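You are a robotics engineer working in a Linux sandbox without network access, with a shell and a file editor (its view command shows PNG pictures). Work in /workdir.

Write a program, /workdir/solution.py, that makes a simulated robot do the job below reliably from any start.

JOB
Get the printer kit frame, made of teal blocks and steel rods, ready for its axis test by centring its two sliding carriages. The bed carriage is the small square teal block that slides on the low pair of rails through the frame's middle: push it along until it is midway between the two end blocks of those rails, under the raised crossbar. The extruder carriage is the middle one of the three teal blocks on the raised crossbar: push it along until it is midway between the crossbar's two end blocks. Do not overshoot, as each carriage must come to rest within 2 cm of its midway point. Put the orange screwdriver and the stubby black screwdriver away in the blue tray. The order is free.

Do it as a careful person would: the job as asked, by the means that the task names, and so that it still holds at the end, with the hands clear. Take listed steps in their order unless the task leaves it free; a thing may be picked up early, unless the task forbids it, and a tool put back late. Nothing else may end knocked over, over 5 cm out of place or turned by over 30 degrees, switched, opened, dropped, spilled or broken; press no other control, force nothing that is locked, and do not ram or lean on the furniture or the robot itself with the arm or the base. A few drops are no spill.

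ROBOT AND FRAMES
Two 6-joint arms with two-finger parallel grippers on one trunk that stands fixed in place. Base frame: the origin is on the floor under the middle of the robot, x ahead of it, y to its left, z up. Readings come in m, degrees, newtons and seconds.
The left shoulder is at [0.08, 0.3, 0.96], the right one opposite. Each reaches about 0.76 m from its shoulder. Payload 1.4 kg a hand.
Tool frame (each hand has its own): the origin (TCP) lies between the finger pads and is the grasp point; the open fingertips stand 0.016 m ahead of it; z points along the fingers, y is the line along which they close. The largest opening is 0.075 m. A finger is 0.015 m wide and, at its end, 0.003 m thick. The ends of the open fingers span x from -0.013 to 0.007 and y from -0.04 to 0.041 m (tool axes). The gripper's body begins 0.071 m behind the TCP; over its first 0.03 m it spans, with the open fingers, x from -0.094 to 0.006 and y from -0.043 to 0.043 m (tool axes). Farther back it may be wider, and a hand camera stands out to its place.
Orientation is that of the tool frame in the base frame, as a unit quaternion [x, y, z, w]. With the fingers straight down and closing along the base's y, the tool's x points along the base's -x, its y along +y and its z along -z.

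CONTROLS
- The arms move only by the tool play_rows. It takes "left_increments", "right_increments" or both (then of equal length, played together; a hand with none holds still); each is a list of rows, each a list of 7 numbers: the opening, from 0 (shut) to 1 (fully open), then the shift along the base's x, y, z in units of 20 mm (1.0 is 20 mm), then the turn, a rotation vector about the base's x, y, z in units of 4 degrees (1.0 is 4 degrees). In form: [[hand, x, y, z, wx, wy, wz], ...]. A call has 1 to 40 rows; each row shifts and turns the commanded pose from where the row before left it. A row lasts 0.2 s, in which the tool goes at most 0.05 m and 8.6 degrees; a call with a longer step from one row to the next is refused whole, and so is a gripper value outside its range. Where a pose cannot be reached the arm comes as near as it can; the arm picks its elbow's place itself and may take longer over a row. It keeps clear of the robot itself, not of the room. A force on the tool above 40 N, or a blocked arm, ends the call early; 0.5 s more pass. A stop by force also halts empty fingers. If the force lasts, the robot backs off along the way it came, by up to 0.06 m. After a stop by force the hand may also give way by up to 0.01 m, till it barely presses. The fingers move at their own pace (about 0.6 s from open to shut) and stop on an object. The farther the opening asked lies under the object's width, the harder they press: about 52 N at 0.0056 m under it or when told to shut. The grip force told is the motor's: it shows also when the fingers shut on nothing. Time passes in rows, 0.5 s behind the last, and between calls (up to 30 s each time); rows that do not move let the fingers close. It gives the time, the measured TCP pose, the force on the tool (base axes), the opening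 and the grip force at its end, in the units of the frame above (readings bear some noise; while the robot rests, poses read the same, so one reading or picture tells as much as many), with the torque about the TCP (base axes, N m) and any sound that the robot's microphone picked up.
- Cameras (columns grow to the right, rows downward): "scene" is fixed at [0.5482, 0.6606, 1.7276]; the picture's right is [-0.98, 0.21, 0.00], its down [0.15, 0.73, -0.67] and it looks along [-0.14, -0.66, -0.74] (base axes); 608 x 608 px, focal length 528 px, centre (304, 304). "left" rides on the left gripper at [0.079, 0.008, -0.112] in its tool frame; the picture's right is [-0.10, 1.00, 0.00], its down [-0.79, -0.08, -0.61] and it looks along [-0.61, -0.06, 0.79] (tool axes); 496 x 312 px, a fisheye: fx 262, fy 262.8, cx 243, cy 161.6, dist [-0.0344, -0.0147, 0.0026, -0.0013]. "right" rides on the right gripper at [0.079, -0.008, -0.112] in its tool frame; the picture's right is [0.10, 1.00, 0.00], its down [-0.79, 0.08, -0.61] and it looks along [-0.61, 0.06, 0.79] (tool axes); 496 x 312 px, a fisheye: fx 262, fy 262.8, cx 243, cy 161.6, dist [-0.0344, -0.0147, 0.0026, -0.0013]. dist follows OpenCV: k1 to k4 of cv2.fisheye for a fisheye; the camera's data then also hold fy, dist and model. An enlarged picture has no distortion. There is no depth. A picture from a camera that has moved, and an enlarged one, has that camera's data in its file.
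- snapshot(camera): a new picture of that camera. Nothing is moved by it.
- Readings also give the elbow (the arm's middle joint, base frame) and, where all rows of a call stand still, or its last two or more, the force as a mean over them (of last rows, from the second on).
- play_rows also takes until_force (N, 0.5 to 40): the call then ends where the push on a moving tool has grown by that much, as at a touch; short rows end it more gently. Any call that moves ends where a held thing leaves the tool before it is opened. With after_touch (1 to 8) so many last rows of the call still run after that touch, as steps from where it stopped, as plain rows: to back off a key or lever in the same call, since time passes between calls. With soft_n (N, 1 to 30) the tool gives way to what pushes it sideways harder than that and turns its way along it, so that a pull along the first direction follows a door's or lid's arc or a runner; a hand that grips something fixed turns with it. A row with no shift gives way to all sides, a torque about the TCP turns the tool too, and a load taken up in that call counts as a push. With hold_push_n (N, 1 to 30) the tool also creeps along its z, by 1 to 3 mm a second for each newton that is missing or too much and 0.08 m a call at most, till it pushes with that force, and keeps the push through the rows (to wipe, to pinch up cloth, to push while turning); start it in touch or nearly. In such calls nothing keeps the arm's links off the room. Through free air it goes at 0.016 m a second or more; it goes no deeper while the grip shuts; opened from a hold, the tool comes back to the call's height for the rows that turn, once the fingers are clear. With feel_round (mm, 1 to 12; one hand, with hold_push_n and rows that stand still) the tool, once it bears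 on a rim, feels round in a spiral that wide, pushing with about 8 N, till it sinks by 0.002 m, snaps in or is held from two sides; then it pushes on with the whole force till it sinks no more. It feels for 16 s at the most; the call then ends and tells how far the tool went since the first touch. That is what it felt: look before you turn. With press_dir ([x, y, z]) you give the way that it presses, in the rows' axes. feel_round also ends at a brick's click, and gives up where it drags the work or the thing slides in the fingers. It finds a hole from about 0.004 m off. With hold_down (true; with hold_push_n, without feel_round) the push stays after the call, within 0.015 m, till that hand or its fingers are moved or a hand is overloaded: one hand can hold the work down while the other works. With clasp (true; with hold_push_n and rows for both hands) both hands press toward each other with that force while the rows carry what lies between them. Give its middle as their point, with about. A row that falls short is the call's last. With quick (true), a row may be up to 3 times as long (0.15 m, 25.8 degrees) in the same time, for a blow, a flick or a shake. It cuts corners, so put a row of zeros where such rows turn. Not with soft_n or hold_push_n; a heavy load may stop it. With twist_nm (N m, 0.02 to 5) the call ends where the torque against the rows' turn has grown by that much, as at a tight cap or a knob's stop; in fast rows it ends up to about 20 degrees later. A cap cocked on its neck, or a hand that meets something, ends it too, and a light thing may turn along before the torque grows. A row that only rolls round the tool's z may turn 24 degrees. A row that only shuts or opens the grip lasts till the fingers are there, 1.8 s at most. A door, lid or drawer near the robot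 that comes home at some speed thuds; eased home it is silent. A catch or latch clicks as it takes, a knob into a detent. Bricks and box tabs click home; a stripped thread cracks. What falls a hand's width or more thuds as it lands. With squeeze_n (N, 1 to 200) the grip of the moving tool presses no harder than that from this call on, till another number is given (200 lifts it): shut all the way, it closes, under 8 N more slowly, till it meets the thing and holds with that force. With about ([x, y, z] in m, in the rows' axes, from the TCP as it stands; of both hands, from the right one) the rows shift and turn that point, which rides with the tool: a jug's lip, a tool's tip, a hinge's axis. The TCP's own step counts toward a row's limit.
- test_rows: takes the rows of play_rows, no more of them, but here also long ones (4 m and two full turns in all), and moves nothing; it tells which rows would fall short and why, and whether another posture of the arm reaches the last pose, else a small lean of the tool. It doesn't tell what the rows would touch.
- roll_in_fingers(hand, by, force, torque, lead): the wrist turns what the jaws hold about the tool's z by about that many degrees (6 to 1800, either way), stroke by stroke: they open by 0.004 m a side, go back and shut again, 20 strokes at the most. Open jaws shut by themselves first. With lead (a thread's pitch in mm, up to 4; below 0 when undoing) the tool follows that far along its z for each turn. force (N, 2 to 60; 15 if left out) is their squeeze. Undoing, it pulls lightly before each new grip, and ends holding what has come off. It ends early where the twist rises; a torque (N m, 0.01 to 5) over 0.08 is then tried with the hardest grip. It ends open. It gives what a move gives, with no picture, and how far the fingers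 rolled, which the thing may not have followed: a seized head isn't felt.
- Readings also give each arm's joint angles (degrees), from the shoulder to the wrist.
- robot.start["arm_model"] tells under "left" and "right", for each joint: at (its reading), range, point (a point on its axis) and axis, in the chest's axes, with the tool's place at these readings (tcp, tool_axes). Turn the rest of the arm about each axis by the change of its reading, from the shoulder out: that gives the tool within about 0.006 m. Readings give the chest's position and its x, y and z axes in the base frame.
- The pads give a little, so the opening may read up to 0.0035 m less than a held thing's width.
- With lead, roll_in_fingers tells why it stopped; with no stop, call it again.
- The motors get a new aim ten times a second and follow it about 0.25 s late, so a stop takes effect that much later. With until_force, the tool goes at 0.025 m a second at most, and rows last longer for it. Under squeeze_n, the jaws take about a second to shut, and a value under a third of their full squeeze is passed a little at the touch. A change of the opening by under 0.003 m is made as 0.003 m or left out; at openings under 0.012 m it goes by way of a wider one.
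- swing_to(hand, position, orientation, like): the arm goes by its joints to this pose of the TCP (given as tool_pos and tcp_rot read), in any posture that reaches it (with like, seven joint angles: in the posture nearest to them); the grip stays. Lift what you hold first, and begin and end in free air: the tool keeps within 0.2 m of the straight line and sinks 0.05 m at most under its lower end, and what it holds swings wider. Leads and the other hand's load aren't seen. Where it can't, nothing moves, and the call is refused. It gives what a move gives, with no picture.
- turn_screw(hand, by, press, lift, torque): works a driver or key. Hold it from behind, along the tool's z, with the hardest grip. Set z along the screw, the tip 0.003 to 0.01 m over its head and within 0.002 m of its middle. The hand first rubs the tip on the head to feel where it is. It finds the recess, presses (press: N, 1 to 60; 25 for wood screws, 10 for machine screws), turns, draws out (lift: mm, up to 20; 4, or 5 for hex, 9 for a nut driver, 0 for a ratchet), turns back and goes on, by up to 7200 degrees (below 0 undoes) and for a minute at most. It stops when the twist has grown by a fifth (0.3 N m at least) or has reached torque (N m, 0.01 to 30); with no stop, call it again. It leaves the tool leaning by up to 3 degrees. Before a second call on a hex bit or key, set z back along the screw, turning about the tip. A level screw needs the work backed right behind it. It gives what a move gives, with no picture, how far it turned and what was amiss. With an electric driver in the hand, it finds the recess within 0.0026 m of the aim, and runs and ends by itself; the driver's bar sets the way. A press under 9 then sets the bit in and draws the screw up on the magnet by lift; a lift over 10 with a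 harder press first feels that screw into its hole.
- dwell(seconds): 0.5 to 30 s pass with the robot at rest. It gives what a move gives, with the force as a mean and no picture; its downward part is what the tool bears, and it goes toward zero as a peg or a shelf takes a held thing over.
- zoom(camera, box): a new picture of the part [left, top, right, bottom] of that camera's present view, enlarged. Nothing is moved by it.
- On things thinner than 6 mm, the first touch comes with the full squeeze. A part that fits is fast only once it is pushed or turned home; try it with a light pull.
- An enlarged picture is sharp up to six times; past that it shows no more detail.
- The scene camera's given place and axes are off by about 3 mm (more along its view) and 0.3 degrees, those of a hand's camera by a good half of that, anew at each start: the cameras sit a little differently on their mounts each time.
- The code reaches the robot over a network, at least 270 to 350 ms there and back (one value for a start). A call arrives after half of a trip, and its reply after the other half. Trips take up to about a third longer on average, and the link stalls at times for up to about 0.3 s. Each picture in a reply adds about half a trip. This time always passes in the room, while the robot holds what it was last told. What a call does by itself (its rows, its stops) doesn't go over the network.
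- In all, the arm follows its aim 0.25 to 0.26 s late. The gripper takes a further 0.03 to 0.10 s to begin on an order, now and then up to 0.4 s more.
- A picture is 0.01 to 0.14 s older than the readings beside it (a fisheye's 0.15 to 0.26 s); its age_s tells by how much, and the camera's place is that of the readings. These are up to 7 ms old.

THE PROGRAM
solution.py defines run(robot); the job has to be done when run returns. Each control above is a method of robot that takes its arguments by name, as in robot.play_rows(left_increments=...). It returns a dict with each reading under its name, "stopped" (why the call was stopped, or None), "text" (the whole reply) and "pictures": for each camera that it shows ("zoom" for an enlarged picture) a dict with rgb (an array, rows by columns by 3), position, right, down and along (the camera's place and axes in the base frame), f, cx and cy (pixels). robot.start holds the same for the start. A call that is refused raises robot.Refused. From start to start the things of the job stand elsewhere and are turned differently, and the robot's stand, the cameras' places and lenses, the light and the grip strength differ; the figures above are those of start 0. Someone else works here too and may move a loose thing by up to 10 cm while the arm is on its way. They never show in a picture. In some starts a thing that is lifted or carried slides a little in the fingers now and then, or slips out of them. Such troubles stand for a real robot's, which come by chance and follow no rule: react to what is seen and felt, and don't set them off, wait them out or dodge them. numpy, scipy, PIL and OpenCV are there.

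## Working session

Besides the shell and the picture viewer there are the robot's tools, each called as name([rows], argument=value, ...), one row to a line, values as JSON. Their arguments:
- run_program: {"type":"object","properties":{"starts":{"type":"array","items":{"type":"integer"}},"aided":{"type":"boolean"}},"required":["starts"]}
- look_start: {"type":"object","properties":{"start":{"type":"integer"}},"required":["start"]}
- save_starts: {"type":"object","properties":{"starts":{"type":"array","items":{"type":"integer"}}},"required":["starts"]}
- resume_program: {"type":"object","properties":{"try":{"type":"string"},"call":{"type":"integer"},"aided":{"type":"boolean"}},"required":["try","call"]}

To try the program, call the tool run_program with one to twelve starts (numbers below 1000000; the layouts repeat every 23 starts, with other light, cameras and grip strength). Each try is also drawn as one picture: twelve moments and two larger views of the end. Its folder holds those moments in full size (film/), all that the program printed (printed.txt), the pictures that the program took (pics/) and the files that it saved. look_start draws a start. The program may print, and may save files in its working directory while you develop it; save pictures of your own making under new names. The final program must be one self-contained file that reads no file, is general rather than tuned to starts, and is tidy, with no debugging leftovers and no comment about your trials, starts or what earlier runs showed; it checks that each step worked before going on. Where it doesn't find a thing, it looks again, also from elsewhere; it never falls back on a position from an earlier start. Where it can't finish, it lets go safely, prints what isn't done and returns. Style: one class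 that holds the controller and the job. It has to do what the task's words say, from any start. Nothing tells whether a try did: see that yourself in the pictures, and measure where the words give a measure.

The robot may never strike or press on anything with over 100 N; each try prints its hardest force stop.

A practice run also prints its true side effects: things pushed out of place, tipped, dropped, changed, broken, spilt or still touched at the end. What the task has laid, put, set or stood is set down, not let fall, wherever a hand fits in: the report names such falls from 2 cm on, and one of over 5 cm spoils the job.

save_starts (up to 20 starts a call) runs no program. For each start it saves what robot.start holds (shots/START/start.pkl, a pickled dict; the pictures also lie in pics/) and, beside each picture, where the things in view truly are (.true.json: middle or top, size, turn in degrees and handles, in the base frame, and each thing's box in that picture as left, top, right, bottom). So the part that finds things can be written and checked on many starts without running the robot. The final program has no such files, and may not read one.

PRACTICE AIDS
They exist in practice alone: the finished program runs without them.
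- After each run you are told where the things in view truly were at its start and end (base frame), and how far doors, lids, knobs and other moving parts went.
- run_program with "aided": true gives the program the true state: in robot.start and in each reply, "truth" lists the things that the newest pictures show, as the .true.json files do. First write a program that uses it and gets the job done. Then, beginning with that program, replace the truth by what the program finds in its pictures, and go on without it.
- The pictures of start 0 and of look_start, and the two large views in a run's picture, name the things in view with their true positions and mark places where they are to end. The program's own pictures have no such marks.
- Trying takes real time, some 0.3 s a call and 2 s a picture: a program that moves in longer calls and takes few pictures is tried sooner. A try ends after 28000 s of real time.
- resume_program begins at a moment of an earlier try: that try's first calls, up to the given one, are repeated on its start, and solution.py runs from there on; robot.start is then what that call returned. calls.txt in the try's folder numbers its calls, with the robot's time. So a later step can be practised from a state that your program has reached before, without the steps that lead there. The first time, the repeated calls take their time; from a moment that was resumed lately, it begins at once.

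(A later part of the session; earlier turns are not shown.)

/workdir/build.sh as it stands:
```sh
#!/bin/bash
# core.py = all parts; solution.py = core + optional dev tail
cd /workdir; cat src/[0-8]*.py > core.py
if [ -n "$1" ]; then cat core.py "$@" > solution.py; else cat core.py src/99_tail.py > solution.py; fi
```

```bash
cd /workdir && cat src/50_things.py src/60_push.py
```

```text
    # ---------------------------------------------------------------- finding the screwdrivers and the tray

    def plan_view(self, view, images, height, spot, reach, cell):
        """The images on a level square round spot as seen from above, nan where hidden, and the square's corner."""
        count = 4 * int(reach / cell / 2)
        corner = spot[:2] - cell * count / 2
        coarse = corner + cell * (4 * np.indices((count // 4,) * 2).reshape(2, -1).T + 1.5)
        boxes = self.frame_boxes() + np.r_[0, 0, 0, np.full(3, 0.002), 0]
        seen = self.in_sight(view, np.c_[coarse, np.full(len(coarse), height)], boxes)
        seen = seen.reshape(count // 4, -1).repeat(4, 0).repeat(4, 1)
        maps = [self.top_view(view, image, height, corner, seen.shape, cell) for image in images]
        return [np.where(seen, one, np.nan) for one in maps], corner

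    def tool_maps(self, view, tool, height, spot, reach):
        """Maps round spot of a screwdriver's colour, of its slope and of how all edges lie, and their corner.

        Directions are complex numbers; that of an edge is squared, so that it is the same whichever side is darker.
        """
        red, green, blue = np.moveaxis(np.log(view["rgb"].astype(np.float32) + 12), -1, 0)
        (colour, *channels), corner = self.plan_view(
            view, [view[tool["colour"]], green, 1.5 * (red - green), 1.5 * (blue - green)], height, spot, reach, CELL)

        def blurred(values, width):
            return ndimage.gaussian_filter(values, width, radius=2)

        def slope(values):
            along_x, along_y = np.gradient(values, CELL)
            return along_x + 1j * along_y

        squares = np.array([slope(blurred(values, width)) ** 2 for values, width in zip(channels, (0.6, 1.0, 1.0))])
        edges = blurred(squares.sum(0), 0.9) * (blurred(np.abs(squares).sum(0), 0.9) + FAINT ** 2) ** -1
        return colour, slope(colour) * np.hypot(np.abs(slope(colour)), FAINT) ** -1, edges, corner

    def tool_probes(self, tool, slant):
        """Points round a handle's outline, their normals, and points along and beside the shaft, from the grip point.

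        All are complex numbers on the level of the screwdriver's axis.  slant is the sideways run of the line
        of sight for each unit of its drop, in the screwdriver's own axes.
        """
        along = np.arange(0, tool["handle"], 0.001)
        round_it = np.linspace(0, 2 * np.pi, 24, endpoint=False)
        disc = np.sin(round_it) * slant + np.cos(round_it) * 1j
        discs = (np.interp(along, *tool["profile"].T)[:, None] * disc + along[:, None] - tool["hold"]).ravel()
        hull = cv2.convexHull(np.c_[discs.real, discs.imag].astype(np.float32) / CELL)[:, 0] @ [CELL, CELL * 1j]
        hull = np.roll(hull, -hull.real.argmin())
        hull = np.r_[hull, hull[0]]
        marks = np.r_[0, np.cumsum(np.abs(np.diff(hull)))]
        rim = np.interp((np.arange(RIM_PROBES) / RIM_PROBES - 1 / 12) % 1 * marks[-1], marks, hull)
        normals = 1j * (np.roll(rim, 1) - np.roll(rim, -1))
        first, last = tool["profile"][-2:, 0] - tool["hold"]
        shaft = np.linspace(min(max(rim.real.max(), first) + 0.002, last - 0.004), last - 0.002, 10)
        beside = np.linspace(rim.real.max() + 0.002, last + 0.01, 8)[:, None] + [-0.01j, -0.006j, 0.006j, 0.01j]
        return rim, normals / np.abs(normals), shaft + np.resize([0.0015j, -0.0015j], 10), beside.ravel()

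    @staticmethod
    def known_mean(values, otherwise=0.0, weight=0.25):
        """The mean of the last axis, in which each unknown value counts, with a small weight, as otherwise."""
        weights = np.where(np.isfinite(values), 1.0, weight)
        return (np.nan_to_num(values, nan=otherwise) * weights).sum(-1) / weights.sum(-1)

    def tool_fit(self, maps, tool, slant, poses):
        """How well a screwdriver fits the maps at each pose.

        Its handle has a closed outline and more of its colour than what is around, and its shaft has two edges.
        Unlike a bundle of cable, it has nothing else of that colour behind the butt or beside the shaft.
        A grazing view counts for less.
        """
        (colour, slope, edges, corner), (rim, normals, shaft, beside) = maps, self.tool_probes(tool, slant)
        heading = np.exp(1j * poses[:, 2:])

        def at(values, points):
            cells = ((poses[:, :2] - corner) @ [[1], [1j]] + heading * points) / CELL + 0.5 + 0.5j
            return values[tuple(part.astype(int).clip(0, len(values) - 1) for part in (cells.real, cells.imag))]

        core, handle, around = (self.known_mean(at(colour, points[::3]), weight=1e-6)
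                                for points in (rim / 2, rim - 0.004 * normals, rim + 0.005 * normals))
        inward = -(at(slope, rim) * (normals * heading).conj()).real
        aligned = (at(edges, rim) * (normals * heading).conj() ** 2).real
        sixths = np.sort(self.known_mean(aligned.reshape(len(poses), 6, -1), 0.45, 1.0))
        shape = (0.22 * self.known_mean(inward * np.abs(inward)) + 0.18 * self.known_mean(aligned)
                 + 0.2 * sixths[:, :2].mean(1) + 0.18 * np.isfinite(aligned).mean(1)
                 - 0.15 * self.known_mean((at(edges, shaft) * heading.conj() ** 2).real))
        behind = (rim + np.outer([0.005, 0.011, 0.017], normals))[:, :RIM_PROBES // 6:2].ravel()
        alike = [self.known_mean(np.clip(1 + (at(colour, points) - handle[:, None]) / 0.35, 0, 1), 0.2)
                 for points in (beside, behind)]
        clutter = 0.35 * self.known_mean(np.abs(at(edges, beside)), 0.3) + 0.33 * alike[0] + 0.4 * alike[1]
        return 0.2 + shape - clutter - 0.8 * np.clip(around - core + 0.1, 0, 0.5) - 0.14 * max(abs(slant) - 1, 0)

    def find_tool(self, view, tool, spot, reach):
        """The pose within reach of spot at which a screwdriver best fits the view, and how well (about 0 to 1)."""
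        height = TABLE + self.radius(tool)
        maps = self.tool_maps(view, tool, height, spot, reach + 0.09)
        colour, corner = maps[0], maps[-1]

        def best_of(poses, near):
            slant = (near[:2] - view["eye"][:2]) @ [1, 1j] / (view["eye"][2] - height) * np.exp(-1j * near[2])
            merits = self.tool_fit(maps, tool, slant, poses)
            return poses[merits.argmax()], merits.max()

        steps = np.arange(-reach, reach, 0.003)
        places = spot[:2] + np.array(list(itertools.product(steps, steps)))
        stands_out = np.nan_to_num(colour - ndimage.grey_opening(np.nan_to_num(colour, nan=-9), 45)) > 0.25
        possible = np.where(np.isnan(colour), *[ndimage.maximum_filter(stands_out, size) for size in (31, 11)])
        places = places[possible[tuple(((places - corner) / CELL).astype(int).T)]]
        farthest = max(1.7 * (view["eye"][2] - height), np.linalg.norm(spot[:2] - view["eye"][:2]) + 0.02)
        places = places[np.linalg.norm(places - view["eye"][:2], axis=1) < farthest]
        fits = []
        for tile in np.unique(places // 0.08, axis=0):
            near = places[(places // 0.08 == tile).all(1)]
            fits += [best_of(np.c_[near, np.full(len(near), angle)], np.r_[near.mean(0), angle])
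                     for angle in np.radians(np.arange(0, 360, 10))]
        stencil = np.array(list(itertools.product(range(-2, 3), repeat=3))) * [0.001, 0.001, 0.04]
        for count, size in ((16, 1.2), (8, 0.8), (4, 0.4)):
            fits = [best_of(pose + size * stencil, pose) for pose, _ in sorted(fits, key=lambda fit: -fit[1])[:count]]
        return max(fits, key=lambda fit: fit[1], default=(None, 0.0))

    @staticmethod
    def tray_box(pose):
        return np.r_[pose[:2], TABLE + TRAY[2], TRAY, pose[2]][None]

    def find_tray(self, view, spot, reach):
        """The tray's pose within reach of spot, how well its outline fits (0 to 1) and that fit."""
        cell, border = 0.004, 25
        (blue,), corner = self.plan_view(view, [view["blue"]], TABLE + TRAY[2], spot, reach + border * cell, cell)
        x, y = cell * (np.indices((2 * border + 1,) * 2) - border)
        guesses = []
        for angle in np.radians(np.arange(0, 180, 10)):
            beyond = (np.abs(self.spin(np.stack([x, y, x], -1), -angle)[..., :2]) - TRAY[:2] - 0.004).max(-1)
            shape = (beyond < 0) - 1.0 * (np.abs(beyond - 0.008) < 0.008)
            match = cv2.filter2D(np.nan_to_num(blue - 0.4), -1, shape)[border:-border, border:-border]
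            place = corner + cell * (border + np.array(np.unravel_index(match.argmax(), match.shape)))
            guesses.append((match.max(), *place, angle))
        fits = []
        for quarter in (0, np.pi / 2):
            guess = np.array(max(guesses)[1:]) + [0, 0, quarter]
            fit = self.fit_boxes(
                view, "blue", lambda change: np.vstack([self.tray_box(guess + change), self.frame_boxes()]),
                1, [0.03, 0.03, 0.3], (0.02, 0.014, 0.01, 0.006, 0.004, 0.003))
            fits.append((guess + fit["change"], fit["met"] / (0.75 * fit["due"] + 18), fit))
        return max(fits, key=lambda fit: fit[1])

    # ---------------------------------------------------------------- pushing a carriage

    def pushing_tcp(self, carriage, back, axes):
        """For each set of tool axes, the TCP at which the shut fingers touch the centred carriage from side back."""
        middle = self.placed(BLOCKS[carriage["index"], :3] + carriage["part"], self.frame)
        part = np.r_[middle, carriage["size"], BLOCKS[carriage["index"], 6] + self.frame[2]][None]
        fingers = self.hand_balls(0.0)[:FINGER_BALLS]
        aim = middle + self.spin(carriage["aim"], self.frame[2]) - axes @ carriage["touch"]
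        balls = aim[:, None] + fingers[:, :3] @ axes.transpose(0, 2, 1)
        leads = np.arange(0.02, 0.08, 0.001)
        gaps = (self.box_distance(balls + leads[:, None, None, None] * back, part) - 0.85 * fingers[:, 3]).min(2)
        return aim + leads[(gaps < 0).sum(0).clip(0, len(leads) - 1), None] * back

    def plan_push(self, carriage):
        """The roomiest way to push a carriage to its midway point."""
        index, way = carriage["index"], self.slid[carriage["index"]]
        back = self.spin(np.sign(way) * carriage["axis"], self.frame[2])
        turns = np.array(list(itertools.product(range(0, 360, 4), carriage["dips"], range(0, 360, 15))), float)
        options = Rotation.from_euler("ZYZ", turns + [0, 90, 0], degrees=True).as_matrix()
        if carriage["with_tips"]:
            square = options[:, :, 2] @ -back + 0.4
        else:
            square = options[:, :, 0] @ -back - np.abs(options[:, 2, 0])
        options, square = options[square > 0.45], square[square > 0.45]
        centred = self.pushing_tcp(carriage, back, options)
        away = self.unit(UP * carriage["with_tips"] - options[:, :, 2])
        behind = centred + (abs(way) + RUN_UP) * back
        stations = [(behind + 0.07 * away, way), (behind, way),
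                    (centred + abs(way) / 2 * back, way / 2), (centred, 0.0)]
        plans = []
        for side in SIDES:
            joints, slack = zip(*[self.reach(side, tcp, options) for tcp, _ in stations])
            able = np.flatnonzero(np.min(slack, axis=0) > 0)
            if not len(able):
                continue
            fingers, body = [], []
            for q, (_, at) in zip(joints, stations):
                boxes = self.frame_boxes(slid=np.where(np.arange(2) == index, at, self.slid))
                body.append(self.clearance(side, q[able], 0.0, boxes=boxes, skip=FINGER_BALLS))
                fingers.append(self.clearance(side, q[able], 0.0, boxes=np.delete(boxes, carriage["rides"][0], axis=0),
                                              skip=FINGERTIP_BALLS * carriage["with_tips"]))
            fingers, body, slack = np.min(fingers, axis=0), np.min(body, axis=0), np.min(slack, axis=0)[able]
            merit = (np.minimum(fingers, 0.02) + np.minimum(body, 0.04) + 0.07 * np.minimum(slack, 0.45)
                     + 0.06 * np.minimum(square[able], 0.95) - 0.002 * np.abs(joints[1][able, 4:]).sum(1))
            best = np.where(np.minimum(fingers, body) > 0.006, merit, -np.inf).argmax()
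            if min(fingers[best], body[best]) > 0.006:
                pick = able[best]
                plans.append(dict(side=side, axes=options[pick], centred=centred[pick], away=away[pick], back=back,
                                  joints=joints[0][pick], merit=merit[best]))
        if not plans:
            raise Unfinished("neither hand can get behind it")
        return max(plans, key=lambda plan: plan["merit"])

    def carriage_zoom(self, carriage):
        return self.zoom(self.frame_boxes()[[carriage["index"], *carriage["ends"]], :3], 0.06)

    def push(self, carriage):
        """Bring the shut fingers behind a carriage, push it to its midway point and draw back."""
        plan, frame = self.plan_push(carriage), self.frame
        side, back, axes = plan["side"], plan["back"], plan["axes"]
        behind = plan["centred"] + (abs(self.slid[carriage["index"]]) + RUN_UP) * back
        self.park(self.other(side))
        self.set_grip(side, 0.0)
        self.travel(side, plan["joints"])
        self.sight_frame(side)
        if self.frame is not frame:
            raise Unfinished("the frame does not stand where it was seen")
        try:
            self.settle(side, behind + 0.035 * plan["away"], axes)
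            self.sight_frame(side)
            self.settle(side, behind, axes, speed=0.02)
            self.nudge(carriage, plan)
        finally:
            tcp = self.pose(side)[0]
            tcp = tcp + np.clip((behind - tcp) @ back, 0.0, 0.03) * back
            self.glide(side, tcp, speed=0.012)
            self.settle(side, tcp + 0.07 * plan["away"], axes, 2)

    def nudge(self, carriage, plan):
        """Push along the rails in ever shorter and slower steps, with a look at the carriage after each."""
        index, side, back = carriage["index"], plan["side"], plan["back"]
        sense, way = np.sign(self.slid[index]), abs(self.slid[index])
        reckoned = plan["centred"] - self.pose(side)[0] + self.read_pose(side)[0]
        lag = 0.0
        for _ in range(10):
            left = (self.read_pose(side)[0] - reckoned) @ back
            if left < way - 0.005:
                self.slid[index] = sense * (left + lag)
                if self.gauge(self.carriage_zoom(carriage), carriage) or self.gauge(self.snapshot(side), carriage):
                    lag = min(sense * self.slid[index] - left, 0.012)
            left += lag
            step = max(0.55 * left, min(left, 0.01))
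            if left < 0.004 or self.glide(side, self.pose(side)[0] - step * back, speed=0.5 * step):
                return

    def measure(self, carriage):
        """Measure a carriage's way from its midway point: with the scene camera, or else with a hand's."""
        self.park(*SIDES)
        view = self.carriage_zoom(carriage)
        if self.check_frame(view):
            view = self.carriage_zoom(carriage)
        block = self.frame_boxes()[[carriage["index"]]]
        corners = self.on_boxes(block, np.zeros(8, int), CORNERS * (block[0, 3:6] + 0.006))
        for _ in range(4):
            if self.gauge(view, carriage):
                return abs(self.slid[carriage["index"]])
            side, joints, _ = self.vantage(corners, np.ones(8), SIDES, -10)
            self.park(self.other(side))
            self.travel(side, joints)
            view = self.snapshot(side)
        raise Unfinished("no camera shows where it stands")

    def centre(self, name):
        """Push a carriage until a look shows it at its midway point."""
        carriage, trouble = CARRIAGES[name], "the pushes fell short"
        way = self.measure(carriage)
        for _ in range(3):
            if way <= CENTRED:
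                break
            try:
                self.push(carriage)
            except Unfinished as reason:
                trouble = str(reason)
            way = self.measure(carriage)
        if way > TOLERATED:
            raise Unfinished(f"it rests {way * 100:.1f} cm from its midway point, since {trouble}")
```

```bash
cd /workdir && ./build.sh && awk 'length>120{print FILENAME": "FNR}' solution.py; python3 - <<'E'
import ast,re,collections
src=open('solution.py').read(); t=ast.parse(src)
names=collections.Counter(re.findall(r'[A-Za-z_][A-Za-z_0-9]*',src))
for n in ast.walk(t):
    if isinstance(n,ast.FunctionDef) and names[n.name]<2 and n.name!='__init__': print('unused def',n.name)
    if isinstance(n,ast.FunctionDef):
        st={x.id for x in ast.walk(n) if isinstance(x,ast.Name) and isinstance(x.ctx,ast.Store)}|{a.arg for a in n.args.args}
        ld={x.id for x in ast.walk(n) if isinstance(x,ast.Name) and isinstance(x.ctx,ast.Load)}
        u=st-ld-{'_','self'}
        if u: print(n.name,'unused locals',u)
for n in t.body:
    if isinstance(n,ast.Assign):
        for x in ast.walk(n.targets[0]):
            if isinstance(x,ast.Name) and names[x.id]<2: print('unused const',x.id)
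print(len(src.splitlines()), re.findall(r'open\(|pickle|truth|\bstart \d|trial run|debug',src))
E
grep -n "print(" solution.py; tail -5 solution.py; cp solution.py /tmp/solution_final_v1.py
```

```text
frame_guesses unused locals {'score'}
1667 []
1646:            print(f"Nothing is done: {reason}.")
1661:            print(f"Not done: {name}: {reason}.")
1663:            print("Both carriages are centred and both screwdrivers lie in the blue tray.")
            print("Both carriages are centred and both screwdrivers lie in the blue tray.")


def run(robot):
    PrinterKitJob(robot).run()
```

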